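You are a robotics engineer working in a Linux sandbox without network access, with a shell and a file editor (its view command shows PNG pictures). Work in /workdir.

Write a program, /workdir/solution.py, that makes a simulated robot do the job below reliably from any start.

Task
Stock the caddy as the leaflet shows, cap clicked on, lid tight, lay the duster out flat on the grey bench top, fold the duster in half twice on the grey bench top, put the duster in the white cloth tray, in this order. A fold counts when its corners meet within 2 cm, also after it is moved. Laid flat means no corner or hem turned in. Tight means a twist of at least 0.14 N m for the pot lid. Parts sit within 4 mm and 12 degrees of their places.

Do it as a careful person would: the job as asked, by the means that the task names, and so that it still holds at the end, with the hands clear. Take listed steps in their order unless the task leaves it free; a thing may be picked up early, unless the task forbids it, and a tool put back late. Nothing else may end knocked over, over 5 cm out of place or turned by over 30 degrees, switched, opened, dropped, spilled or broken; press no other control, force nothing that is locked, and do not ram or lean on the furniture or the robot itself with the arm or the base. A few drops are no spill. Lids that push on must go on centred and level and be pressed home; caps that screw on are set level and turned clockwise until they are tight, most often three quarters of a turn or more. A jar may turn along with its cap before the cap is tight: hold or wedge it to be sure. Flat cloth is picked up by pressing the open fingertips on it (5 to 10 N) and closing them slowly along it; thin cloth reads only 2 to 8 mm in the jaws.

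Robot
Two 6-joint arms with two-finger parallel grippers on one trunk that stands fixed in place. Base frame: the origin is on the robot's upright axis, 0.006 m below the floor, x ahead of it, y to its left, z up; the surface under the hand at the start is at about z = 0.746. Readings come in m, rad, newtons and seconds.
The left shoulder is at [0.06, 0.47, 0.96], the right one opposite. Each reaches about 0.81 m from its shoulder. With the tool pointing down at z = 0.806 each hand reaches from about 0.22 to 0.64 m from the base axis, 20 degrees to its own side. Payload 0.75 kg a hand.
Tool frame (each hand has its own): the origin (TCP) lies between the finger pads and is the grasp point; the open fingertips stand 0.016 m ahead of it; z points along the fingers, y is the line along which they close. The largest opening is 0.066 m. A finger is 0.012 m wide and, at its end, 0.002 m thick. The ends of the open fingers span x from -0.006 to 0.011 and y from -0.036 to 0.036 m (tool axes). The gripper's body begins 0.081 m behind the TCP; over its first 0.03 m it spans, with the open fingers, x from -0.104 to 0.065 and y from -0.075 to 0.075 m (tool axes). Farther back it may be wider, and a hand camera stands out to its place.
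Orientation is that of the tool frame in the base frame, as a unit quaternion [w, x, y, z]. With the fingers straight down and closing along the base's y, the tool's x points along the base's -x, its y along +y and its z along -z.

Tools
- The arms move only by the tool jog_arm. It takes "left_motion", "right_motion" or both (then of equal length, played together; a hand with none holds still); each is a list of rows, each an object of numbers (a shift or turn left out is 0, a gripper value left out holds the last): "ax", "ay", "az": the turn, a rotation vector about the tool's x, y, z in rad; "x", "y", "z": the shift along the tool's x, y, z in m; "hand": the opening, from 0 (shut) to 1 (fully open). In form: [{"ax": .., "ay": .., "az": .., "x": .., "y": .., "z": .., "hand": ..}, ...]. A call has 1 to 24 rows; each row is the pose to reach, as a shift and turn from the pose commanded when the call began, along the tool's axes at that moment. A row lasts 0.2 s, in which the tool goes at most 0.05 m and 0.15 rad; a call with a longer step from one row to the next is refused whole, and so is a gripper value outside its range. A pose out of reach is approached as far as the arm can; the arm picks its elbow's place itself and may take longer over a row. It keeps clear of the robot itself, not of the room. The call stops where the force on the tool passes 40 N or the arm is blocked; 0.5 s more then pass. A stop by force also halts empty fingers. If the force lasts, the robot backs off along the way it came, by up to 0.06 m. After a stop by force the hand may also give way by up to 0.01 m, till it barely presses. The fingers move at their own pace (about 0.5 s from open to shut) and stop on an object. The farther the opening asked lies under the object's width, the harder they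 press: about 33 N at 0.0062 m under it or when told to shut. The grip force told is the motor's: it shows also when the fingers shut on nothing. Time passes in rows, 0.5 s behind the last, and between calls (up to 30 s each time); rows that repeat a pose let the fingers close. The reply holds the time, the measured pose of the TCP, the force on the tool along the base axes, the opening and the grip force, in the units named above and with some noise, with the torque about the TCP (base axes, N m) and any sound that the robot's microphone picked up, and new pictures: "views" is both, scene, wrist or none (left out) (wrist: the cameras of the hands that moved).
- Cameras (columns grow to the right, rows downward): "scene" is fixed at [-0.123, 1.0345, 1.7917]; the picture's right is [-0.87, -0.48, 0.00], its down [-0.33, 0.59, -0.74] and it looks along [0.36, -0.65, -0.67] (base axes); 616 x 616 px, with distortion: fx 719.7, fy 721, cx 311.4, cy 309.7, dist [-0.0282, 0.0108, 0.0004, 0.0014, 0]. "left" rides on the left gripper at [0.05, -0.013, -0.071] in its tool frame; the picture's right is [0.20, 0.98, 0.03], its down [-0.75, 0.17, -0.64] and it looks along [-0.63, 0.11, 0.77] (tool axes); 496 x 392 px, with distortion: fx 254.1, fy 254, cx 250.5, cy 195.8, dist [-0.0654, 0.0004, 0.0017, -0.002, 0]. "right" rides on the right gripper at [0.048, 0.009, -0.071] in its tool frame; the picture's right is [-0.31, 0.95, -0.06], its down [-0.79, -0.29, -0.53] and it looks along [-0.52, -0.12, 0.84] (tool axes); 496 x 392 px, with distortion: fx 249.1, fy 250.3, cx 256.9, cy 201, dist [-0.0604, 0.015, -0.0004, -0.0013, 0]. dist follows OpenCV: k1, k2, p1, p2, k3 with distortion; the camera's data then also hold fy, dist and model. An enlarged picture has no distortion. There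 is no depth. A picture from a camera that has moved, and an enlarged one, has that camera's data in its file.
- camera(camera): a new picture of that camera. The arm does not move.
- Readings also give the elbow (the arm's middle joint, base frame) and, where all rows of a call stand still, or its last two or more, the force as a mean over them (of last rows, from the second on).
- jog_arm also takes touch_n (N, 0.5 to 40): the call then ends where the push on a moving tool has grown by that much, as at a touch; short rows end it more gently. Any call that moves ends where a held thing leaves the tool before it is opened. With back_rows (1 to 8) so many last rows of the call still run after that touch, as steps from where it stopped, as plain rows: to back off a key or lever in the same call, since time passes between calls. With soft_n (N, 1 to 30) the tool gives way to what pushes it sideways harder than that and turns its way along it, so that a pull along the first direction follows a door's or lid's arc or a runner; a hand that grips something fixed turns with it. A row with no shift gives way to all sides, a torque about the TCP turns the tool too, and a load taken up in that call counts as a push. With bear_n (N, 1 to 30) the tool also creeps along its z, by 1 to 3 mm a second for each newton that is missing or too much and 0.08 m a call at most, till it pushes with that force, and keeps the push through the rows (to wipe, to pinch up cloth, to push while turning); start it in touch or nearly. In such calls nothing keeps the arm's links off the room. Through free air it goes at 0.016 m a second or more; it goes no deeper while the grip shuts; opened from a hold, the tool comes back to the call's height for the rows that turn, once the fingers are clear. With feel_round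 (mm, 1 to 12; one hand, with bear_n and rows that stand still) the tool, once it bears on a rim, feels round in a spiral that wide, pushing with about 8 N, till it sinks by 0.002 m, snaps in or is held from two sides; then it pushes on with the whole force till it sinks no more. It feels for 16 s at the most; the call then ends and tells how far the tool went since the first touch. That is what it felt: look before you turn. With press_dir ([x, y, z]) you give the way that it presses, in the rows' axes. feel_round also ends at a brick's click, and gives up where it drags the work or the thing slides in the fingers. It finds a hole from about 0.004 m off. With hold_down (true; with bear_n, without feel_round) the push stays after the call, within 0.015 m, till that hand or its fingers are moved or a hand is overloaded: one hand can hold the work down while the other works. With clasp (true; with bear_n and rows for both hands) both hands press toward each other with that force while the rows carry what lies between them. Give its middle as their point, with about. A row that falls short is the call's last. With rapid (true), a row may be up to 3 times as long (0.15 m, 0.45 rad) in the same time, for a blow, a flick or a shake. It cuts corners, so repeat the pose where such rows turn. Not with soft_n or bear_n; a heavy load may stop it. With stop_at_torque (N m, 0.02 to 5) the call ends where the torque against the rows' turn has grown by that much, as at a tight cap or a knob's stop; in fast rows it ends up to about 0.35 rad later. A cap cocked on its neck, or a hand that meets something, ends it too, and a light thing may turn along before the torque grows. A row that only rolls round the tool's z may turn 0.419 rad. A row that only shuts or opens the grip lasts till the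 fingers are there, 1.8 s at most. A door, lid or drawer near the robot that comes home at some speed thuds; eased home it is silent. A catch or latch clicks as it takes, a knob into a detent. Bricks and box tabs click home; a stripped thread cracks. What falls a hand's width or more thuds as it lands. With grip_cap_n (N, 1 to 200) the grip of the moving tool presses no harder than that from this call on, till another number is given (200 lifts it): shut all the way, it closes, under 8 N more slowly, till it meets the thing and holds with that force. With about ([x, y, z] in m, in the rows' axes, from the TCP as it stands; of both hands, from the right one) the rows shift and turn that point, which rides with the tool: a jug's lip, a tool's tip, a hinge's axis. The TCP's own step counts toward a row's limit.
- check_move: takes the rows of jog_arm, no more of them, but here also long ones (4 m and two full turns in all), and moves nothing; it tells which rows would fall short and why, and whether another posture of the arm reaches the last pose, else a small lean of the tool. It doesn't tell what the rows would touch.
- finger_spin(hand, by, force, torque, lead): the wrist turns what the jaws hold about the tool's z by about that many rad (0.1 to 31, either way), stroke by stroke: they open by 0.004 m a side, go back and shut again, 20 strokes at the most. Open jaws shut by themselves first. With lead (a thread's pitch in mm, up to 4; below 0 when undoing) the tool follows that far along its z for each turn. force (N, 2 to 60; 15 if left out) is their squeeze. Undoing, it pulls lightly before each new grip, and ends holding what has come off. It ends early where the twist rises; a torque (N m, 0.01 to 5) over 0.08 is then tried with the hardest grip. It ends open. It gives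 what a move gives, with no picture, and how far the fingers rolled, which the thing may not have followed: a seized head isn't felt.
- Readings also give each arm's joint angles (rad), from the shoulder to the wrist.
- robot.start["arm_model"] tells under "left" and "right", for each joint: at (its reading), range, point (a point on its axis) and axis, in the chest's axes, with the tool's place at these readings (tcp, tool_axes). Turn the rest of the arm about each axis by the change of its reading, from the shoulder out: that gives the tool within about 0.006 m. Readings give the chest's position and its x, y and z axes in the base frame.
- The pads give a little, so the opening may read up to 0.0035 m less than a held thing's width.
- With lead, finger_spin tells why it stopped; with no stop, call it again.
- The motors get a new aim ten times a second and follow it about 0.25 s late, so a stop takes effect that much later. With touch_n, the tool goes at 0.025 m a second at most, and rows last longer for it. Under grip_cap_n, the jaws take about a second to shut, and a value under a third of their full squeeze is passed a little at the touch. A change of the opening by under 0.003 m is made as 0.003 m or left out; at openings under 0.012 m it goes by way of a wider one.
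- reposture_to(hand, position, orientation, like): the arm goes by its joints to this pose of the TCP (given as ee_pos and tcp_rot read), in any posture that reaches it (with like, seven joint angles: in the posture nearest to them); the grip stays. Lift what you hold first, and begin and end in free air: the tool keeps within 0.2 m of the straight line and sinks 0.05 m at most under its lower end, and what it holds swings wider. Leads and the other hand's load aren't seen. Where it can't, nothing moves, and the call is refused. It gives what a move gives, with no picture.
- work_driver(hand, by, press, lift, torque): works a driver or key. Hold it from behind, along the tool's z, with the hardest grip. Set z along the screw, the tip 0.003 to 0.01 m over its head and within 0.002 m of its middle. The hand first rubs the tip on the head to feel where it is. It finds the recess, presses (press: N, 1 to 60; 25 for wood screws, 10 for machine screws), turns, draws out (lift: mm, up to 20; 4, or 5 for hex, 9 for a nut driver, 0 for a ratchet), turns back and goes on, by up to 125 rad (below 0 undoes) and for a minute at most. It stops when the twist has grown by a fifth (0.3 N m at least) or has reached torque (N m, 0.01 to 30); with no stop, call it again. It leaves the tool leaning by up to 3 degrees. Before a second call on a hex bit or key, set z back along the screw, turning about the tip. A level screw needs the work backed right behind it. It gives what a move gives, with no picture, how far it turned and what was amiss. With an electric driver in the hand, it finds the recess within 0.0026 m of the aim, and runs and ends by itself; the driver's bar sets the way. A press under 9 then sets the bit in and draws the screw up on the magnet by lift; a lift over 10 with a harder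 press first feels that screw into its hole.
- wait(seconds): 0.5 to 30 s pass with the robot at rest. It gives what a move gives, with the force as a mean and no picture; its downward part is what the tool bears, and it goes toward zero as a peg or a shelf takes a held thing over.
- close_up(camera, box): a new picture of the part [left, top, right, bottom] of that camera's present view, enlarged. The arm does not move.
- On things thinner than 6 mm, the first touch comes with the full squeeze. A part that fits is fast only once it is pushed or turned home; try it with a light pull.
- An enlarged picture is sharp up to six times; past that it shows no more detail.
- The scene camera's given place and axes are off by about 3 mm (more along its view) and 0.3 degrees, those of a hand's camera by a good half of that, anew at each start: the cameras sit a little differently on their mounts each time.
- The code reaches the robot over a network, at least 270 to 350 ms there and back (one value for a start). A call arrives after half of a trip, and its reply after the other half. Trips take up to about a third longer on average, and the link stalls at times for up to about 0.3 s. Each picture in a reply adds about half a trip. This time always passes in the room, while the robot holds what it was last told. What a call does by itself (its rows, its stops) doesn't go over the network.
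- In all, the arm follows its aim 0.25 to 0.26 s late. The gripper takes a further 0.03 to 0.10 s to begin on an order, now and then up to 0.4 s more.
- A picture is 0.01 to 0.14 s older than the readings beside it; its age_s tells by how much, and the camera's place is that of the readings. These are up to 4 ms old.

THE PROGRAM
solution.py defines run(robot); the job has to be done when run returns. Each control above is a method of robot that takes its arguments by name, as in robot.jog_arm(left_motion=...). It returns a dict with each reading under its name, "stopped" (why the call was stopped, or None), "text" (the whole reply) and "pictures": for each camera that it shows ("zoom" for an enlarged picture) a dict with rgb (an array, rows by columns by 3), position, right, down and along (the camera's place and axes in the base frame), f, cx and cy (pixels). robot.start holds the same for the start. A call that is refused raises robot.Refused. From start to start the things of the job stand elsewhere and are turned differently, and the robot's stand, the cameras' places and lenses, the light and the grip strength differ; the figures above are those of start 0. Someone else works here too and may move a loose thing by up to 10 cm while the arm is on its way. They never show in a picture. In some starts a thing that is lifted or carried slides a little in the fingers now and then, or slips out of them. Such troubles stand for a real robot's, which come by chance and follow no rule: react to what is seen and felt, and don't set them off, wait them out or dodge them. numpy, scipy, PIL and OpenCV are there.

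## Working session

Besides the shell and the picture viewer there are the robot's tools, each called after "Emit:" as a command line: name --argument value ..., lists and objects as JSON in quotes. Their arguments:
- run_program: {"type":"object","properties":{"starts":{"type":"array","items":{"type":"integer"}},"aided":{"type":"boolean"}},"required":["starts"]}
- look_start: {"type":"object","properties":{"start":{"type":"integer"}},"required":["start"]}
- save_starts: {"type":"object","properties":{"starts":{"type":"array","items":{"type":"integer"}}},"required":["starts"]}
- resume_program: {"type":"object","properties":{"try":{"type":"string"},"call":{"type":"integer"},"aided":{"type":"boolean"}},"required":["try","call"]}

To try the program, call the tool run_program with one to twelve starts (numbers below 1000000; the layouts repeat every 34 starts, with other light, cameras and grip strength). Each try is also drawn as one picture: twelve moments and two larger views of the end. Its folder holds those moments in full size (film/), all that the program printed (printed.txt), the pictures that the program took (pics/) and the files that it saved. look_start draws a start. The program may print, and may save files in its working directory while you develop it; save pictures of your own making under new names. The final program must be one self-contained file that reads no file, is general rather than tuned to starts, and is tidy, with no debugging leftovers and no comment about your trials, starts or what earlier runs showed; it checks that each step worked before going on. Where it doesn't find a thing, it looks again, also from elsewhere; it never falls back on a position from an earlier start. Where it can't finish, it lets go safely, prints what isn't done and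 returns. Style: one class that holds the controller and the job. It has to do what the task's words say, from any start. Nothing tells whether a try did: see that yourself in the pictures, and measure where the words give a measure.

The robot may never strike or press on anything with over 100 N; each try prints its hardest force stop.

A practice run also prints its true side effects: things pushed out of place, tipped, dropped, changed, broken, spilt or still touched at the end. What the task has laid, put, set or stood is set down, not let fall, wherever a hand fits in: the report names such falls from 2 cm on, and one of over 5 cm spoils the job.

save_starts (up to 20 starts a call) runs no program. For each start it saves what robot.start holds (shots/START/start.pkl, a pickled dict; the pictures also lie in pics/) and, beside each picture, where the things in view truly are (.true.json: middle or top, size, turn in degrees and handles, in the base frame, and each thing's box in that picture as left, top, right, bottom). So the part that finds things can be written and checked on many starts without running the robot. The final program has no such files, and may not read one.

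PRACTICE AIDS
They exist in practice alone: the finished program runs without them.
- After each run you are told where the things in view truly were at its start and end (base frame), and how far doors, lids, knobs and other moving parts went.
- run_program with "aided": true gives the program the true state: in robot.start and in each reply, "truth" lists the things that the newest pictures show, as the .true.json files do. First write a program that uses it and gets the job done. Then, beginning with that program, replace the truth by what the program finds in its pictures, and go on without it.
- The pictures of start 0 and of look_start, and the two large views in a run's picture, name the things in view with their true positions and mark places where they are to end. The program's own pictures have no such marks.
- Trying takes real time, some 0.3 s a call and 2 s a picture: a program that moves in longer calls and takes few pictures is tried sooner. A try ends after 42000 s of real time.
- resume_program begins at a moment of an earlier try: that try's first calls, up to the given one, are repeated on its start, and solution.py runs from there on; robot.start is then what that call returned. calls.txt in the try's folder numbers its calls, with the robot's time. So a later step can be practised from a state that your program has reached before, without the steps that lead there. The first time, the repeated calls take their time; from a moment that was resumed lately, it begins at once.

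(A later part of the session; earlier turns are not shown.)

```bash
cd /workdir; for d in runs/015*; do echo $d; cut -c1-330 $d/notes.txt | grep -v '] calib' ; done
```

```text
runs/015_start1
[6 7.3] confirm leaflet scene 0.9757 0.7102 [669.4  262.22 748.71] -91.9166 
[7 7.3] confirm tray scene 0.6843 0.9813 [ 538.84 -423.82  748.71] 73.8555 ('vs truth', [2.1, -0.7, -0.5], -106.0, 0)
[8 7.3] confirm tray scene 0.175 0.0327 [ 341.42 -567.42  748.71] 105.0091 ('vs truth', [-195.2, -144.4, -0.5], -106.0, 0)
[9 7.3] confirm tray scene 0.2075 0.0981 [331.42 271.96 748.71] 89.728 ('vs truth', [-205.7, 695.0, -0.5], -106.0, 0)
[10 7.3] confirm rest scene 0.8153 0.8269 [ 353.39 -239.9   748.71] 75.9953 ('vs truth', [-1.4, 7.2, -0.0], -104.0, 0)
[11 7.3] confirm can scene 0.5756 0.3922 [349.93  -2.81 748.71] 0.0 ('vs truth', [-45.1, -393.8, -0.5], -151.0, 0)
[12 7.3] confirm can scene 0.4252 0.15 [245.17 519.39 748.71] -0.0 ('vs truth', [-150.1, 128.4, -0.5], -151.0, 0)
[13 7.3] confirm can scene 0.4485 0.2843 [670.02 538.28 748.71] 0.0 ('vs truth', [274.7, 147.5, -0.5], -151.0, 0)
[14 7.3] confirm can scene 0.2814 0.2451 [ 209.85 -144.26  748.71] -0.0 ('vs truth', [-185.1, -535.3, -0.5], -151.0, 0)
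[15 7.3] confirm oil scene 0.9 0.9091 [539.88 393.18 748.71] -0.0 ('vs truth', [-1.4, -0.7, -0.0], 115.0, 0)
[16 7.3] confirm pot scene 1.0 1.0 [382.86 126.3  748.71] 0.0 ('vs truth', [-0.2, -0.6, -0.0], 153.0, 0)
[17 7.3] confirm cap scene 0.987 0.9875 [357.93 -16.85 748.71] -0.0 ('vs truth', [-0.1, -0.8, -0.5], 99.0, 0)
[18 7.3] confirm lid scene 1.0 1.0 [ 386.08 -124.    748.71] -0.0 ('vs truth', [0.2, -0.9, -0.8], 28.0, 0)
[35 56.4] confirm tray right 0.649 0.8925 [ 539.34 -424.    748.71] 73.8545 ('vs truth', [2.6, -0.8, -0.5], -106.0, 0)
[37 59.3] confirm rest right 0.7598 0.5192 [ 354.83 -251.48  748.71] 76.06 ('vs truth', [0.0, -4.4, -0.0], -104.0, 0)
[39 63.0] confirm rest right 0.7401 0.4904 [ 354.29 -251.29  748.71] 75.9336 ('vs truth', [-0.5, -4.2, -0.0], -104.0, 0)
[54 94.6] MARK cal real 72 cpu 7
[59 105.3] before grip [ 0.42 -0.67 -0.43] lean 0.0
[60 106.6] gripped 0.0336 [-0.2  -0.99 -0.27]
[65 112.9]   caddy in view [0.26] [-0.02  0.23  0.  ]
[65 112.9]   caddy in view [0.35] [-0.04  0.01  0.  ]
[65 112.9]   fit [0.9] [-0.47  0.59  0.33] [ 0.36 -0.  ] [0.64 0.05]
[65 112.9]   fit [0.72] [ 0.38 -0.77 -0.22] [-0.06  0.6 ] [0.64 0.05]
[65 112.9]   fit [0.84 0.73] [-0.48  0.05  1.34] [0.08 0.48] [0.64 0.05]
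[65 112.9] ('vs truth', [-1.2, -0.2, 0.7], -159.0, 1)
[66 115.8] over [0.95 0.31 3.67]
[69 119.1] settled [-0.33  0.3   1.51]
[70 120.7] down [ 1.17 -0.56 -3.17] [0.6 0.6 0.6]
[71 124.5] borne [  2.28  -0.98 -22.11] [-0.6  0.   7.2]
[73 124.5]   caddy in view [0.26] [ 0.56  0.44 -0.  ]
[73 124.5]   caddy in view [0.32] [ 0.49 -0.04  0.  ]
[73 124.5]   fit [0.67] [-0.17  0.37  0.33] [-0.34 -0.1 ] [-0.44  0.23]
[73 124.5]   fit [0.66] [-0.15 -0.53  0.05] [-0.39  0.38] [-0.44  0.23]
[73 124.5]   fit [0.72 0.67] [-0.4  -0.12  0.67] [-0.34  0.28] [-0.44  0.23]
[73 124.5] ('vs truth', [-0.5, -0.1, 0.9], -159.0, 0)
[76 129.0] END can ('vs truth', [-1.4, 0.6, -3.5], -159.0, 0) [0.753, 0.854] {'name': 'care caddy', 'centre': [0.514, 0.212, 0.761], 'size': [0.19, 0.096, 0.03], 'yaw': -91.0, 'tilt': 0, 'foot_top_z': [0.746, 0.776]}
[78 131.8] confirm oil left 0.8394 0.9293 [539.81 393.61 748.71] -0.0 ('vs truth', [-1.4, -0.2, -0.0], 115.0, 0)
[83 139.9] before grip [ 0.78 -0.4   0.31] lean 0.0
[84 141.7] gripped 0.0263 [-1.32 -0.15  0.2 ]
[89 151.3]   caddy in view [0.28] [0.02 0.19 0.  ]
[89 151.3]   caddy in view [0.33] [-0.09  0.03  0.  ]
[89 151.3]   fit [0.69] [0.34 0.47 0.22] [-0.24  0.76] [-0.14  0.04]
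[89 151.3]   fit [0.58] [ 0.54  0.91 -0.27] [-0.21  0.21] [-0.14  0.04]
[89 151.3]   fit [0.66 0.58] [0.25 1.05 0.31] [-0.23  0.42] [-0.14  0.04]
[89 151.3] ('vs truth', [-0.0, -0.9, -0.5], 39.0, 0)
[90 154.3] over [1.05 0.59 4.62]
[93 157.6] settled [-0.9   0.52  1.32]
[94 159.2] down [-0.05 -0.96 -3.66] [ 0.7 -1.4  1.9]
[95 162.9] borne [  1.29  -1.65 -23.12] [-1.6  0.6  9.2]
[97 162.9]   caddy in view [0.33] [ 0.23  0.29 -0.  ]
[97 162.9]   caddy in view [0.34] [-0.01  0.03  0.  ]
[97 162.9]   fit [0.51] [-0.38  0.84  0.61] [-0.34  0.22] [-0.39  0.43]
[97 162.9]   fit [0.36] [-0.07 -0.12  0.04] [-0.37  0.44] [-0.39  0.43]
[97 162.9]   fit [0.52 0.35] [-0.46  0.44  0.38] [-0.18  0.38] [-0.39  0.43]
[97 162.9] ('vs truth', [0.1, -0.1, -0.1], 39.0, 0)
[100 167.5] END oil ('vs truth', [-0.8, 0.7, -3.0], 38.0, 0) [0.753, 0.853] {'name': 'care caddy', 'centre': [0.514, 0.212, 0.761], 'size': [0.19, 0.096, 0.03], 'yaw': -91.0, 'tilt': 0, 'foot_top_z': [0.746, 0.776]}
[102 173.1] confirm pot left 1.0 1.0 [383.   126.43 748.71] -0.0 ('vs truth', [-0.1, -0.5, 0.0], 153.0, 0)
[105 178.4] before grip [-0.09 -0.88  0.36] lean 0.0
[106 180.2] gripped 0.0427 [ 0.01 -0.84  0.1 ]
[111 186.3]   caddy in view [0.28] [0.13 0.2  0.  ]
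[111 186.3]   caddy in view [0.33] [ 0.14 -0.05  0.  ]
[111 186.3]   fit [1.] [0.15 0.13 0.52] [-0.28  0.16] [-0.28  0.08]
[111 186.3]   fit [0.58] [ 0.38 -0.04  0.21] [-0.36  0.04] [-0.28  0.08]
[111 186.3]   fit [1.   0.58] [0.17 0.29 0.58] [-0.32 -0.04] [-0.28  0.08]
[111 186.3] ('vs truth', [-0.5, -0.2, -0.2], 131.0, 0)
[112 189.2] over [-1.95 -1.78  2.68]
[115 192.4] settled [0.3  0.33 4.59]
[116 194.1] down [-0.5  -0.39 -4.73] [ 1.  -0.2  1.1]
[117 197.8] borne [  0.75  -1.14 -22.48] [0.2 1.  8.7]
[119 197.8]   caddy in view [0.26] [0.08 0.22 0.  ]
[119 197.8]   caddy in view [0.38] [ 0.18 -0.07 -0.  ]
[119 197.8]   fit [1.] [-0.07  0.02 -0.03] [-0.37  0.18] [-0.53  0.29]
[119 197.8]   fit [0.62] [ 0.18 -0.31  0.22] [-0.62  0.34] [-0.53  0.29]
[119 197.8]   fit [1.   0.64] [-0.22  0.32  0.13] [-0.23 -0.15] [-0.53  0.29]
[119 197.8] ('vs truth', [-0.5, -0.4, 0.4], 131.0, 0)
[122 202.3] END pot ('vs truth', [-0.8, 0.6, -3.0], 131.0, 0) [0.753, 0.805] {'name': 'care caddy', 'centre': [0.514, 0.212, 0.761], 'size': [0.19, 0.096, 0.03], 'yaw': -91.0, 'tilt': 0, 'foot_top_z': [0.746, 0.776]}
[122 202.3] MARK row real 154 cpu 10
runs/015_start18
[6 7.3] confirm leaflet scene 0.9615 0.8304 [774.9  267.39 731.24] -95.9167 
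[7 7.3] confirm tray scene 0.7515 0.9953 [ 634.88 -379.33  731.24] 88.2863 ('vs truth', [-3.8, -0.0, 0.5], -92.0, 0)
[8 7.3] confirm rest scene 0.7974 0.5577 [ 396.37 -248.9   731.24] 98.0816 ('vs truth', [-4.7, 10.5, -0.0], -82.0, 0)
[9 7.3] confirm can scene 0.6017 0.4412 [612.8  128.73 731.24] -0.0 ('vs truth', [218.5, -148.9, 0.5], -112.0, 0)
[10 7.3] confirm can scene 0.7688 0.8333 [393.26 277.9  731.24] 0.0 ('vs truth', [-0.3, 1.3, 0.5], -112.0, 0)
[11 7.3] confirm oil scene 0.9093 0.9091 [426.65 114.91 731.24] 0.0 ('vs truth', [-0.7, 1.2, -0.0], -106.0, 0)
[12 7.3] confirm pot scene 1.0 1.0 [511.83 333.86 731.24] 0.0 ('vs truth', [0.6, 0.7, -0.0], -109.0, 0)
[13 7.3] confirm cap scene 0.9931 0.9875 [622.37 109.49 731.24] -0.0 ('vs truth', [-1.0, 0.8, 0.5], -90.0, 0)
[14 7.3] confirm lid scene 1.0 1.0 [407.67 371.9  731.24] 0.0 ('vs truth', [0.6, 2.3, 0.2], -120.0, 0)
[30 48.6] confirm tray right 0.6158 0.9159 [ 635.27 -379.86  731.24] 88.3356 ('vs truth', [-3.4, -0.6, 0.5], -92.0, 0)
[32 51.8] confirm rest right 0.8693 0.5288 [ 397.86 -257.22  731.24] 98.0564 ('vs truth', [-3.3, 2.2, -0.0], -82.0, 0)
[34 55.4] confirm rest right 0.9138 0.4904 [ 396.9  -259.03  731.24] 98.0306 ('vs truth', [-4.2, 0.4, -0.0], -82.0, 0)
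[49 86.3] MARK cal real 64 cpu 6
[51 91.2] confirm can left 0.7251 0.9062 [393.83 278.3  731.24] -0.0 ('vs truth', [0.3, 1.7, 0.5], -112.0, 0)
[55 98.0] before grip [ 0.75 -0.41 -0.35] lean 0.5
[56 99.8] gripped 0.0338 [ 1.33 -0.19  0.5 ]
[61 106.9]   caddy in view [0.32] [-0.24 -0.04 -0.  ]
[61 106.9]   caddy in view [0.63] [-0.16  0.09  0.  ]
[61 106.9]   fit [0.95] [ 1.85 -0.44  0.88] [-0.74 -0.27] [ 0.23 -0.23]
[61 106.9]   fit [0.39] [ 1.2  -1.29  0.99] [0.08 0.18] [ 0.23 -0.23]
[61 106.9]   fit [0.94 0.37] [ 1.65 -0.63  1.52] [-1.16 -0.14] [ 0.23 -0.23]
[61 106.9] ('vs truth', [-0.1, 0.0, 1.0], -130.0, 0)
[62 109.8] over [ 0.87 -1.    3.8 ]
[65 112.9] settled [ 0.79 -1.05  2.92]
[66 114.6] down [4.41 1.33 0.51] [-2.   0.3  5.9]
[67 124.3]    >> jog_arm stopped in row 3 (left hand): it sank and bears again, or is held from two sides; the commanded pose is now the measured one | the left tool went since the first touch: [0.0032, -0.0003, -0.0228] / stopped in row 3 (left hand): it sank and bears again, or is held from two sides; the commanded pose is now
[67 124.3] felt [  7.51  -2.14 -22.22] [1.3 0.  5. ]
[69 124.3]   caddy in view [0.27] [ 0.55 -0.21 -0.  ]
[69 124.3]   caddy in view [0.39] [ 0.54 -0.25  0.  ]
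[69 124.3]   fit [0.71] [-1.47  1.61 -0.3 ] [-0.27  0.9 ] [-0.93  2.28]
[69 124.3]   fit [0.29] [-2.34 -0.77 -0.35] [-0.08  2.55] [-0.93  2.28]
[69 124.3]   fit [0.92 0.28] [-5.87  2.12  2.18] [3.67 0.43] [-0.93  2.28]
[69 124.3] ('vs truth', [0.0, 0.2, 1.2], -134.0, 7)
[70 129.1] borne [  4.56  -0.45 -20.18] [-9.8  1.9  8.8]
[72 129.1]   caddy in view [0.28] [ 2.44 -0.22  0.  ]
[72 129.1]   caddy in view [0.38] [ 2.22 -0.4  -0.  ]
[72 129.1]   fit [0.89] [-1.11  0.36  0.2 ] [ 4.1  -0.13] [2.96 0.38]
[72 129.1]   fit [0.3] [-0.78 -0.09 -0.15] [3.38 0.49] [2.96 0.38]
[72 129.1]   fit [0.89 0.3 ] [-1.38  0.36  0.05] [ 4.45 -0.1 ] [2.96 0.38]
[72 129.1] ('vs truth', [-0.7, -0.3, 1.3], -135.0, 7)
[75 133.6] END can ('vs truth', [0.3, 0.0, -2.5], -136.0, 0) [0.738, 0.839] {'name': 'care caddy', 'centre': [0.679, 0.264, 0.746], 'size': [0.19, 0.096, 0.03], 'yaw': -112.0, 'tilt': 0, 'foot_top_z': [0.731, 0.761]}
[77 139.3] confirm oil left 0.48 0.4141 [426.33 115.38 731.24] 0.0 ('vs truth', [-1.0, 1.7, 0.0], -106.0, 0)
[79 144.0] before grip [0.06 0.89 0.79] lean 0.65
[80 145.9] gripped 0.0264 [0.46 0.26 1.12]
[86 157.1]   caddy in view [0.46] [-0.42 -0.04 -0.  ]
[86 157.1]   caddy in view [0.67] [-0.58  0.49  0.  ]
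[86 157.1]   fit [0.82] [ 0.97 -0.17 -0.03] [-0.67 -0.2 ] [-0.21 -0.08]
[86 157.1]   fit [0.56] [0.46 0.13 0.08] [-0.16 -0.02] [-0.21 -0.08]
[86 157.1]   fit [0.83 0.59] [ 0.9  -0.02 -0.17] [-0.4  -0.32] [-0.21 -0.08]
[86 157.1] ('vs truth', [-0.1, -0.1, 0.2], -13.0, 0)
[87 159.9] over [-0.55  1.07  2.53]
[90 163.4] settled [ 2.16 -1.24  6.  ]
[91 165.1] down [ 0.53  1.04 -5.79] [ 0.5 -0.1  1.9]
[92 168.8] borne [  2.76   0.69 -22.96] [-1.6  1.6  7.7]
[94 168.8]   caddy in view [0.47] [-0.   -0.66 -0.  ]
[94 168.8]   caddy in view [0.49] [-0.    0.02  0.  ]
[94 168.8]   fit [0.52] [-0.11 -0.07  0.2 ] [-1.   -0.34] [-0.98 -0.4 ]
[94 168.8]   fit [0.38] [-0.82 -0.09 -0.38] [-0.32  0.04] [-0.98 -0.4 ]
[94 168.8]   fit [0.51 0.36] [-0.53 -0.38  0.06] [-0.52  0.07] [-0.98 -0.4 ]
[94 168.8] ('vs truth', [0.1, -0.5, -0.1], -14.0, 0)
[97 173.1] END oil ('vs truth', [-0.1, 0.1, -3.0], -16.0, 0) [0.738, 0.838] {'name': 'care caddy', 'centre': [0.679, 0.264, 0.746], 'size': [0.19, 0.096, 0.03], 'yaw': -112.0, 'tilt': 0, 'foot_top_z': [0.731, 0.761]}
[99 178.1] confirm pot left 1.0 1.0 [511.87 333.9  731.24] 0.0 ('vs truth', [0.6, 0.8, 0.0], -109.0, 0)
[103 184.7] before grip [ 0.57 -0.08 -0.26] lean 0.65
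[104 186.4] gripped 0.0426 [ 0.95  0.31 -0.06]
[106 190.3]    >> jog_arm stopped in row 5 (left hand): the held thing left the tool; the commanded pose is now the measured one | heard: thud / stopped in row 5 (left hand): the held thing left the tool; the commanded pose is now the measured one
[109 195.7]   caddy in view [0.55] [-0.22 -0.28 -0.  ]
[109 195.7]   caddy in view [0.68] [ 0.21 -0.17 -0.  ]
[109 195.7]   fit [0.] [0. 0. 0.] [0.4  0.14] [0.4  0.14]
[109 195.7]   fit [0.] [0. 0. 0.] [0.4  0.14] [0.4  0.14]
[109 195.7]   fit [0. 0.] [0. 0. 0.] [0.4  0.14] [0.4  0.14]
[109 195.7] ('vs truth', [157.3, -129.8, 37.7], -101.0, 0)
[110 198.3] over [-1.68 -0.69 -0.02]
[113 201.5] settled [-1.26 -0.01 -1.46]
[114 203.2] down [ 0.74 -0.84 -2.22] [-6.5  3.7  1.8]
[115 207.0] borne [  0.43  -0.19 -46.15] [-6.2  4.5  2.2]
[117 207.0]   caddy in view [0.17] [ 0.17 -0.28 -0.  ]
[117 207.0]   caddy in view [0.61] [-0.07 -0.03 -0.  ]
[117 207.0]   fit [0.] [0. 0. 0.] [-0.13  0.01] [-0.13  0.01]
[117 207.0]   fit [0.] [0. 0. 0.] [-0.13  0.01] [-0.13  0.01]
[117 207.0]   fit [0. 0.] [0. 0. 0.] [-0.13  0.01] [-0.13  0.01]
[117 207.0] ('vs truth', [160.1, -130.3, -16.3], -101.0, 0)
[119 216.4]    >> jog_arm stopped in row 6 (left hand): the arm was blocked (hand on something outside); the commanded pose is now the measured one | stops so far: 1 / stopped in row 6 (left hand): the arm was blocked (hand on something outside); the commanded pose is now the measured one
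[120 216.4] END pot ('vs truth', [159.6, -130.2, 4.0], -101.0, 0) [0.731, 0.783] {'name': 'care caddy', 'centre': [0.665, 0.27, 0.746], 'size': [0.19, 0.096, 0.03], 'yaw': -111.0, 'tilt': 0, 'foot_top_z': [0.731, 0.761]}
[120 216.4] MARK row real 162 cpu 9
runs/015_start3
[6 7.0] confirm leaflet scene 0.9356 0.8905 [694.42 260.76 737.34] -98.5823 
[7 7.0] confirm tray scene 0.5816 0.4393 [ 696.32 -351.45  737.34] 162.2055 ('vs truth', [32.0, 16.0, -0.5], -108.0, 0)
[8 7.0] confirm tray scene 0.1424 0.0794 [676.44 -68.07 737.34] 138.6936 ('vs truth', [12.4, 299.4, -0.5], -108.0, 0)
[9 7.0] confirm tray scene 0.1253 0.0981 [ 471.15 -536.57  737.34] 167.0078 ('vs truth', [-193.3, -168.9, -0.5], -108.0, 0)
[10 7.0] confirm rest scene 0.7177 0.6346 [ 360.24 -391.64  737.34] 158.8552 ('vs truth', [-0.1, 17.1, 0.0], -22.0, 0)
[11 7.0] confirm rest scene 0.6359 0.2404 [ 572.7  -152.76  737.34] 132.5655 ('vs truth', [212.6, 255.8, -0.0], -22.0, 0)
[12 7.0] confirm rest scene 0.594 0.0769 [468.26 -79.9  737.34] 176.0523 ('vs truth', [108.2, 328.7, -0.0], -22.0, 0)
[13 7.0] confirm can scene 0.7417 0.8725 [463.76 276.26 737.34] -0.0 ('vs truth', [0.0, -1.1, -0.5], -164.0, 0)
[14 7.0] confirm oil scene 0.8815 0.9091 [425.02 411.77 737.34] -0.0 ('vs truth', [-0.6, -0.6, -0.0], -47.0, 0)
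[15 7.0] confirm pot scene 1.0 1.0 [321.73 139.84 737.34] 0.0 ('vs truth', [-0.1, -1.4, -0.0], 140.0, 0)
[16 7.0] confirm cap scene 1.0 1.0 [303.23 295.15 737.34] -0.0 ('vs truth', [-0.5, -0.1, -0.5], -24.0, 0)
[17 7.0] confirm lid scene 1.0 1.0 [603.31  75.19 737.34] 0.0 ('vs truth', [0.4, -0.3, -0.8], -112.0, 0)
[33 50.0] confirm tray right 0.4099 0.4533 [ 659.57 -381.96  737.34] 72.1477 ('vs truth', [-4.7, -14.5, -0.5], -108.0, 0)
[35 53.7] confirm rest right 0.7653 0.4231 [ 358.5  -407.05  737.34] 158.5556 ('vs truth', [-1.8, 1.7, -0.0], -22.0, 0)
[37 57.3] confirm rest right 0.8045 0.4712 [ 360.86 -409.11  737.34] 158.623 ('vs truth', [0.5, -0.4, -0.0], -22.0, 0)
[52 88.6] MARK cal real 69 cpu 7
[59 100.2] before grip [-1.12 -0.49 -1.17] lean 0.0
[60 101.9] gripped 0.0337 [-0.85  0.   -1.21]
[65 107.7]   caddy in view [0.36] [0.17 0.68 0.  ]
[65 107.7]   caddy in view [0.68] [ 0.06 -0.01 -0.  ]
[65 107.7]   fit [0.89] [ 0.11  0.   -0.21] [-0.78 -0.2 ] [-0.35 -0.11]
[65 107.7]   fit [0.73] [ 0.18 -2.04  0.21] [-1.06  0.87] [-0.35 -0.11]
[65 107.7]   fit [0.89 0.73] [-0.51 -0.75  1.31] [-0.8   0.54] [-0.35 -0.11]
[65 107.7] ('vs truth', [-1.2, 0.0, 1.5], -156.0, 0)
[66 110.6] over [ 1.2  -0.28  4.66]
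[68 112.7] settled [-0.2   0.08  2.96]
[69 114.5] down [-0.28 -0.11 -5.05] [ 0.7 -0.9  0.7]
[70 118.2] borne [  1.06  -0.3  -21.5 ] [-1.3  0.3  4.9]
[72 118.2]   caddy in view [0.23] [ 0.08  0.9  -0.  ]
[72 118.2]   caddy in view [0.59] [-0.02  0.04 -0.  ]
[72 118.2]   fit [0.82] [ 0.5   0.51 -0.41] [-0.4  -0.19] [-0.19  0.25]
[72 118.2]   fit [0.68] [ 0.37 -1.05  0.1 ] [-0.57  0.83] [-0.19  0.25]
[72 118.2]   fit [0.83 0.7 ] [ 0.1  -0.12  0.68] [-0.48  0.43] [-0.19  0.25]
[72 118.2] ('vs truth', [-0.8, 1.0, 1.3], -155.0, 0)
[75 122.5] END can ('vs truth', [-1.5, 0.1, -3.5], -155.0, 0) [0.745, 0.846] {'name': 'care caddy', 'centre': [0.56, 0.248, 0.753], 'size': [0.19, 0.096, 0.03], 'yaw': -86.0, 'tilt': 0, 'foot_top_z': [0.738, 0.768]}
[77 125.6] confirm oil left 0.7999 0.9293 [425.2  412.34 737.34] -0.0 ('vs truth', [-0.4, -0.0, -0.0], -47.0, 0)
[79 130.3] before grip [-0.16 -0.45  1.43] lean 0.0
[80 132.1] gripped 0.0265 [-0.05 -0.67  1.33]
[85 141.2]   caddy in view [0.27] [-0.2   0.72 -0.  ]
[85 141.2]   caddy in view [0.6] [-0.17  0.01  0.  ]
[85 141.2]   fit [0.63] [ 0.09 -0.24 -1.72] [-0.38  0.91] [0.04 0.3 ]
[85 141.2]   fit [0.68] [-0.43  0.33 -1.1 ] [-0.39  0.46] [0.04 0.3 ]
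[85 141.2]   fit [0.63 0.68] [ 0.08 -0.45 -1.96] [-0.4   0.88] [0.04 0.3 ]
[85 141.2] ('vs truth', [-0.3, -0.1, 0.4], -114.0, 0)
[86 143.7] over [ 0.87 -0.88  4.31]
[87 144.7] settled [-0.02  0.54  3.07]
[88 146.3] down [ 1.62 -1.06 -1.25] [ 2.6  0.  12.3]
[89 150.2]    >> jog_arm stopped in row 3 (left hand): it sank and bears again, or is held from two sides; the commanded pose is now the measured one | the left tool went since the first touch: [-0.0001, 0.0002, -0.0216] / stopped in row 3 (left hand): it sank and bears again, or is held from two sides; the commanded pose is now
[89 150.2] felt [  1.32  -0.67 -22.83] [-1.1 -0.3  6. ]
[91 150.2]   caddy in view [0.31] [ 0.05  0.86 -0.  ]
[91 150.2]   caddy in view [0.67] [ 0.15 -0.05 -0.  ]
[91 150.2]   fit [0.6] [-0.26  0.62 -0.12] [0.13 0.17] [-0.12  0.44]
[91 150.2]   fit [0.28] [-0.06 -0.29  0.24] [-0.1   0.45] [-0.12  0.44]
[91 150.2]   fit [0.61 0.3 ] [-0.28  0.21  0.04] [0.1  0.38] [-0.12  0.44]
[91 150.2] ('vs truth', [-0.3, 0.9, 0.3], -115.0, 0)
[92 154.8] borne [  1.42  -0.65 -22.82] [-6.2  3.1  7.8]
[94 154.8]   caddy in view [0.32] [ 0.26  0.82 -0.  ]
[94 154.8]   caddy in view [0.66] [ 0.26 -0.1  -0.  ]
[94 154.8]   fit [0.59] [-0.02  0.41 -0.01] [-0.04  0.31] [0.01 0.42]
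[94 154.8]   fit [0.29] [ 0.09 -0.29  0.3 ] [-0.15  0.32] [0.01 0.42]
[94 154.8]   fit [0.62 0.29] [-0.02  0.15  0.06] [-0.03  0.29] [0.01 0.42]
[94 154.8] ('vs truth', [-0.1, 0.8, 0.2], -115.0, 0)
[97 159.2] END oil ('vs truth', [-1.1, 1.1, -3.0], -115.0, 0) [0.745, 0.845] {'name': 'care caddy', 'centre': [0.561, 0.248, 0.753], 'size': [0.19, 0.096, 0.03], 'yaw': -86.0, 'tilt': 0, 'foot_top_z': [0.738, 0.768]}
[99 165.1] confirm pot left 0.8819 0.7925 [321.82 139.64 737.34] -0.0 ('vs truth', [-0.0, -1.6, -0.0], 140.0, 0)
[104 172.3] before grip [ 0.47 -0.54  0.7 ] lean 0.35
[105 174.1] gripped 0.0428 [ 0.45 -0.33  0.6 ]
[110 183.6]   caddy in view [0.46] [ 0.26  1.   -0.  ]
[110 183.6]   caddy in view [0.4] [ 0.06 -0.06 -0.  ]
[110 183.6]   fit [1.] [ 0.29 -0.48  0.1 ] [-0.08 -0.2 ] [ 0.19 -0.31]
[110 183.6]   fit [0.57] [ 0.37 -1.02  0.95] [-0.36 -0.14] [ 0.19 -0.31]
[110 183.6]   fit [1.   0.57] [ 0.14 -1.73  0.7 ] [-0.21  0.32] [ 0.19 -0.31]
[110 183.6] ('vs truth', [-0.0, -0.5, 0.5], -81.0, 1)
[111 186.3] over [ 3.08 -0.81  6.1 ]
[114 189.6] settled [-1.7   1.94  0.24]
[115 191.2] down [-0.81  1.12 -3.9 ] [1.2 0.1 0.8]
[116 194.9] borne [  0.66   0.38 -21.74] [0.6 0.3 7.2]
[118 194.9]   caddy in view [0.24] [ 0.37  1.28 -0.  ]
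[118 194.9]   caddy in view [0.48] [-0.04 -0.03 -0.  ]
[118 194.9]   fit [1.] [-0.26  0.45 -0.18] [-0.34 -0.42] [-0.65 -0.37]
[118 194.9]   fit [0.57] [ 0.2  -0.16  0.14] [-0.94 -0.3 ] [-0.65 -0.37]
[118 194.9]   fit [1.   0.57] [-0.38 -0.36  0.17] [-0.4  -0.07] [-0.65 -0.37]
[118 194.9] ('vs truth', [0.3, 0.3, 0.4], -81.0, 1)
[121 199.2] END pot ('vs truth', [1.3, -0.8, -3.0], -82.0, 0) [0.745, 0.797] {'name': 'care caddy', 'centre': [0.561, 0.248, 0.753], 'size': [0.19, 0.096, 0.03], 'yaw': -86.0, 'tilt': 0, 'foot_top_z': [0.738, 0.768]}
[121 199.2] MARK row real 156 cpu 9
```

```bash
cd /workdir && ls && wc -l src/*.py dev/*.py tmp/*.py && cat build.py && cat src/10_head.py
```

```text
build.py
dev
pics
runs
shots
solution.py
src
start0
tmp
   245 src/10_head.py
   278 src/20_vision.py
   167 src/30_control.py
    75 src/35_plan.py
   184 src/40_look.py
    86 src/50_find.py
    43 src/60_stock.py
    51 dev/base.py
    55 dev/harness.py
  1134 dev/lib.py
    16 dev/util.py
    22 dev/vis0.py
    91 tmp/c0.py
    32 tmp/cad.py
    24 tmp/col.py
    23 tmp/f1.py
    32 tmp/kin.py
    19 tmp/lag.py
    18 tmp/mont.py
    14 tmp/plot.py
    50 tmp/pnp.py
    50 tmp/pnp2.py
    19 tmp/prof.py
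    32 tmp/s0.py
     6 tmp/t.py
    22 tmp/tab.py
    22 tmp/x1.py
    26 tmp/x2.py
   102 tmp/x3.py
    46 tmp/x4.py
  2984 total
"""Join the source parts into solution.py; with an experiment file, add the development harness."""
import sys,glob,re
parts=''.join(open(f).read() for f in sorted(glob.glob('/workdir/src/[0-9]*.py')))
if len(sys.argv)>1:
    text=parts+'\n'+open('/workdir/dev/harness.py').read()
    open('/workdir/dev/lib.py','w').write(text)
    if sys.argv[1]!='-': open('/workdir/solution.py','w').write(text+'\n'+open(sys.argv[1]).read())
else:
    open('/workdir/solution.py','w').write(''.join(l for l in parts.splitlines(True) if not l.rstrip().endswith('#D')))
"""Stock the mould care caddy, then spread, fold and put away the duster.

All lengths are in metres and all poses are 4 x 4 matrices.  The work frame is
the base frame as the scene camera sees it; both arms are calibrated into it by
looking at the caddy, whose shape is known.
"""
import itertools

import cv2
import numpy as np
from scipy import ndimage
from scipy.optimize import least_squares

EX, EY, UP = np.eye(3)
HANDS = ("left", "right")
OTHER = {"left": "right", "right": "left"}

# The arms.  The left one counts its three rolling joints the other way round.
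SENSE = {"left": -1.0, "right": 1.0}
SHOULDER = {"left": np.array([0.06, 0.47, 0.96]), "right": np.array([0.06, -0.47, 0.96])}
UPPER_ARM, FOREARM, HAND_LENGTH, ELBOW_SET = 0.30586, 0.3, 0.19975, 0.19595
JOINTS = [0, 1, 3, 4, 5, 6]
JOINT_LOW = np.array([-2.2, -1.2, 0.5, -2.85, 0.22, -2.85])
JOINT_HIGH = np.array([2.2, 1.14, 2.6, 2.85, 2.0, 2.85])
FRICTION_LAG = np.array([0.0025, 0.011, 0.007, 0.005, 0.004, 0.0035])
GRAVITY_LAG = np.array([0.0, 0.01, 0.008, 0.0, 0.003, 0.0])
OPENING = 0.066
TIP = 0.016
TIPS = np.array([0.003, 0.0, TIP])
PADS = np.array([0.003, 0.0, 0.01])

# The things.  Each has its origin in the middle of its foot and z along its axis.
BENCH_HEIGHT = 0.74
BENCH_SIZE = (1.18, 0.68)
TRAY_SIZE = (0.24, 0.19, 0.025)
REST_SIZE = (0.08, 0.13, 0.012)
LEAFLET_WIDTH = 0.42
LEAFLET_RISE = np.array([0.0, 0.146, 0.267])
CADDY_SIZE = (0.19, 0.096, 0.03)
CADDY_FLOOR = 0.004
BOXES = {"caddy": CADDY_SIZE, "tray": TRAY_SIZE, "rest": REST_SIZE}
HOLES = {"pot": (0.058, 0.018, 0.023), "oil": (-0.005, 0.018, 0.01485),
         "can": (-0.064, 0.018, 0.01835), "stone": (0.058, -0.031, 0.00935),
         "rod": (-0.005, -0.031, 0.00785), "brush": (-0.064, -0.031, 0.00835)}
RADIUS = {"can": 0.0175, "oil": 0.014, "pot": 0.022, "cap": 0.0175, "lid": 0.0235,
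          "brush": 0.007, "rod": 0.006, "stone": 0.006}
HEIGHT = {"can": 0.101, "oil": 0.1, "pot": 0.052, "cap": 0.027, "lid": 0.0125,
          "brush": 0.112, "rod": 0.11, "stone": 0.1}
GRIP_AT = {"can": 0.064, "oil": 0.046, "pot": 0.038, "cap": 0.014, "lid": 0.009}
# Coloured bands: radius, from, to, colour, whether the lower and the upper face have it too.
BANDS = {"can": [(0.0176, 0.025, 0.074, "green", False, False)],
         "oil": [(0.014, 0.001, 0.058, "orange", True, True)],
         "pot": [(0.017, 0.052, 0.052, "yellow", False, True)],
         "cap": [(0.0175, 0.0, 0.0265, "green", True, True)],
         "lid": [(0.0235, 0.0, 0.012, "red", True, True)]}
# Colours after white balance: hue and its tolerance in degrees, least saturation.
HUES = {"blue": (216, 26, 0.28), "green": (136, 32, 0.2), "red": (1, 22, 0.33),
        "orange": (28, 19, 0.38), "yellow": (42, 21, 0.3), "wood": (34, 24, 0.2)}


# ---------------------------------------------------------------- geometry

def unit(v):
    v = np.asarray(v, float)
    return v / (np.linalg.norm(v, axis=-1, keepdims=True) + 1e-12)


def length(v):
    return np.linalg.norm(v, axis=-1)


def flat(v):
    return np.asarray(v) * [1.0, 1.0, 0.0]


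def bearing(v):
    return np.arctan2(v[1], v[0])


def heading(angle):
    return np.stack([np.cos(angle), np.sin(angle), np.zeros_like(angle, float)], -1)


def wrap(angle):
    return (angle + np.pi) % (2 * np.pi) - np.pi


def ramp(value, start, end):
    return np.clip((value - start) / (end - start), 0.0, 1.0)


def turn(vector):
    return cv2.Rodrigues(np.array(vector, float))[0]


def turn_vector(rotation):
    axis = (rotation - rotation.T)[[2, 0, 1], [1, 2, 0]] / 2
    cosine = (np.trace(rotation) - 1) / 2
    if cosine < -0.9:
        return cv2.Rodrigues(np.array(rotation))[0].ravel()
    return unit(axis) * np.arctan2(length(axis), cosine) if length(axis) > 1e-4 else axis


def about_z(angle):
    c, s = np.cos(angle), np.sin(angle)
    return np.array([[c, -s, 0.0], [s, c, 0.0], [0.0, 0.0, 1.0]])


def about_y(angle):
    c, s = np.cos(angle), np.sin(angle)
    return np.array([[c, 0.0, s], [0.0, 1.0, 0.0], [-s, 0.0, c]])


def swing(start, end):
    """The shortest rotation that takes one direction to another."""
    axis = np.cross(unit(start), unit(end))
    return turn(unit(axis) * np.arctan2(length(axis), unit(start) @ unit(end)))


def pose(rotation, place):
    result = np.eye(4)
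    result[:3, :3], result[:3, 3] = rotation, place
    return result


def inverse(frame):
    return pose(frame[:3, :3].T, -frame[:3, 3] @ frame[:3, :3])


def carry(frame, points):
    return np.asarray(points) @ frame[:3, :3].T + frame[:3, 3]


def shifted(frame, by):
    return pose(frame[:3, :3], frame[:3, 3] + by)


def hinge(rotation, pivot):
    return pose(rotation, pivot - rotation @ pivot)


def nudge(six):
    return pose(turn(six[:3]), six[3:6])


def six_of(frame):
    return np.r_[turn_vector(frame[:3, :3]), frame[:3, 3]]


def between(start, end, part):
    return start @ nudge(part * six_of(inverse(start) @ end))


def pointing_down(yaw, lean=0.0, toward=None):
    """A tool orientation: the camera faces along yaw, the fingers lean toward a bearing."""
    side = np.cross(heading(yaw if toward is None else toward), UP)
    return turn(lean * side) @ about_z(yaw) @ np.diag([-1.0, 1.0, -1.0])


def box_corners(size):
    """The corners of a box that stands on the origin, the upper four first, clockwise."""
    signs = [(1, 1), (1, -1), (-1, -1), (-1, 1)]
    return np.array([[x / 2, y / 2, z] for z in (1, 0) for x, y in signs]) * size


def segment_gap(points, start, end):
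    along = end - start
    part = np.clip(((points - start) * along).sum(-1) / ((along ** 2).sum(-1) + 1e-12), 0, 1)
    return length(points - start - part[..., None] * along)


def arm_frames(hand, q):
    """The elbow's place and the tool's pose at these joint angles."""
    sense = SENSE[hand]
    waist = about_z(sense * q[0])
    forearm = waist @ about_y(q[1] + q[2])
    tool = forearm @ about_z(sense * q[3]) @ about_y(q[4]) @ about_z(sense * q[5])
    elbow = SHOULDER[hand] + UPPER_ARM * waist @ about_y(q[1] + ELBOW_SET)[:, 2]
    return elbow, pose(tool, elbow + FOREARM * forearm[:, 2] + HAND_LENGTH * tool[:, 2])


def forward(hand, q):
    return arm_frames(hand, q)[1]


def backward(hand, tool):
    """Joint angles for a tool pose, elbow up; out of reach the arm comes out straight."""
    sense = SENSE[hand]
    wrist = tool[:3, 3] - HAND_LENGTH * tool[:3, 2] - SHOULDER[hand]
    cosine = (wrist @ wrist - UPPER_ARM ** 2 - FOREARM ** 2) / (2 * UPPER_ARM * FOREARM)
    bend = np.arccos(min(max(cosine, -1.0), 1.0))
    rise = (np.arctan2(np.hypot(wrist[0], wrist[1]), wrist[2])
            - np.arctan2(FOREARM * np.sin(bend), UPPER_ARM + FOREARM * np.cos(bend)))
    rest = (about_z(bearing(wrist)) @ about_y(rise + bend)).T @ tool[:3, :3]
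    return np.array([sense * bearing(wrist), rise - ELBOW_SET, bend + ELBOW_SET,
                     sense * bearing(rest[:, 2]), np.arccos(min(max(rest[2, 2], -1.0), 1.0)),
                     sense * np.arctan2(rest[2, 1], -rest[2, 0])])


def point_rates(hand, q, point=(0.0, 0.0, 0.0)):
    """How a point that rides with the tool moves with each joint."""
    here = carry(forward(hand, q), point)
    return np.array([carry(forward(hand, q + 1e-5 * step), point) - here for step in np.eye(6)]).T / 1e-5


def joint_room(q):
    """How far a posture stays inside the range that the arm works well in."""
    return min((q - JOINT_LOW).min(), (JOINT_HIGH - q).min())



def hand_points(width):
    """Points on the hand's surface, in tool axes, at this opening."""
    finger = [(0.0, 0.0, 0.016), (0.007, 0.002, 0.016), (-0.005, 0.005, 0.007), (0.01, 0.005, 0.007),
              (-0.009, 0.01, -0.003), (0.012, 0.01, -0.003), (0.0, 0.011, -0.003), (0.0, 0.02, -0.02),
              (-0.017, 0.018, -0.02), (0.016, 0.018, -0.02), (-0.017, 0.004, -0.02), (0.016, 0.004, -0.02),
              (-0.026, 0.026, -0.04), (0.027, 0.026, -0.04), (-0.026, 0.007, -0.04), (0.027, 0.007, -0.04),
              (0.0, 0.028, -0.045), (-0.02, 0.028, -0.06), (0.02, 0.028, -0.06)]
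    half = ([(x, y + width / 2, z) for x, y, z in finger]
            + list(itertools.product((-0.022, 0.0, 0.022), (0.0, 0.025, 0.05, 0.076), (-0.073, -0.098)))
            + list(itertools.product((0.045, 0.064), (0.0, 0.027), (-0.072, -0.09)))
            + [(x, y, z) for y in (0.0, 0.025) for x, z in
               [(-0.04, -0.086), (-0.07, -0.112), (-0.09, -0.103), (-0.106, -0.096), (-0.116, -0.118),
                (-0.075, -0.137), (-0.035, -0.17), (0.03, -0.17)]])
    return np.vstack([half, np.array(half) * [1, -1, 1]])


def body_points(name):
    """Points on the surface of a round thing."""
    ring = RADIUS[name] * heading(np.arange(8) * np.pi / 4)
    return np.vstack([ring + part * HEIGHT[name] * UP for part in (0.0, 0.25, 0.5, 0.75, 1.0)])


def distance_to(name, frame, points):
    """How far points are from a thing; below zero inside it."""
    x, y, z = carry(inverse(frame), points).T
    if name in RADIUS:
        gaps = [np.hypot(x, y) - RADIUS[name], z - HEIGHT[name], -z]
    elif name == "leaflet":
        slope = unit(LEAFLET_RISE)
        gaps = [np.abs(x) - LEAFLET_WIDTH / 2, z * slope[1] - y * slope[2] - 0.005, z - LEAFLET_RISE[2]]
    else:
        size = BOXES[name]
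        gaps = [np.abs(x) - size[0] / 2, np.abs(y) - size[1] / 2, z - size[2]]
    return np.linalg.norm(np.maximum(gaps, 0), axis=0) + np.minimum(np.max(gaps, 0), 0)
```

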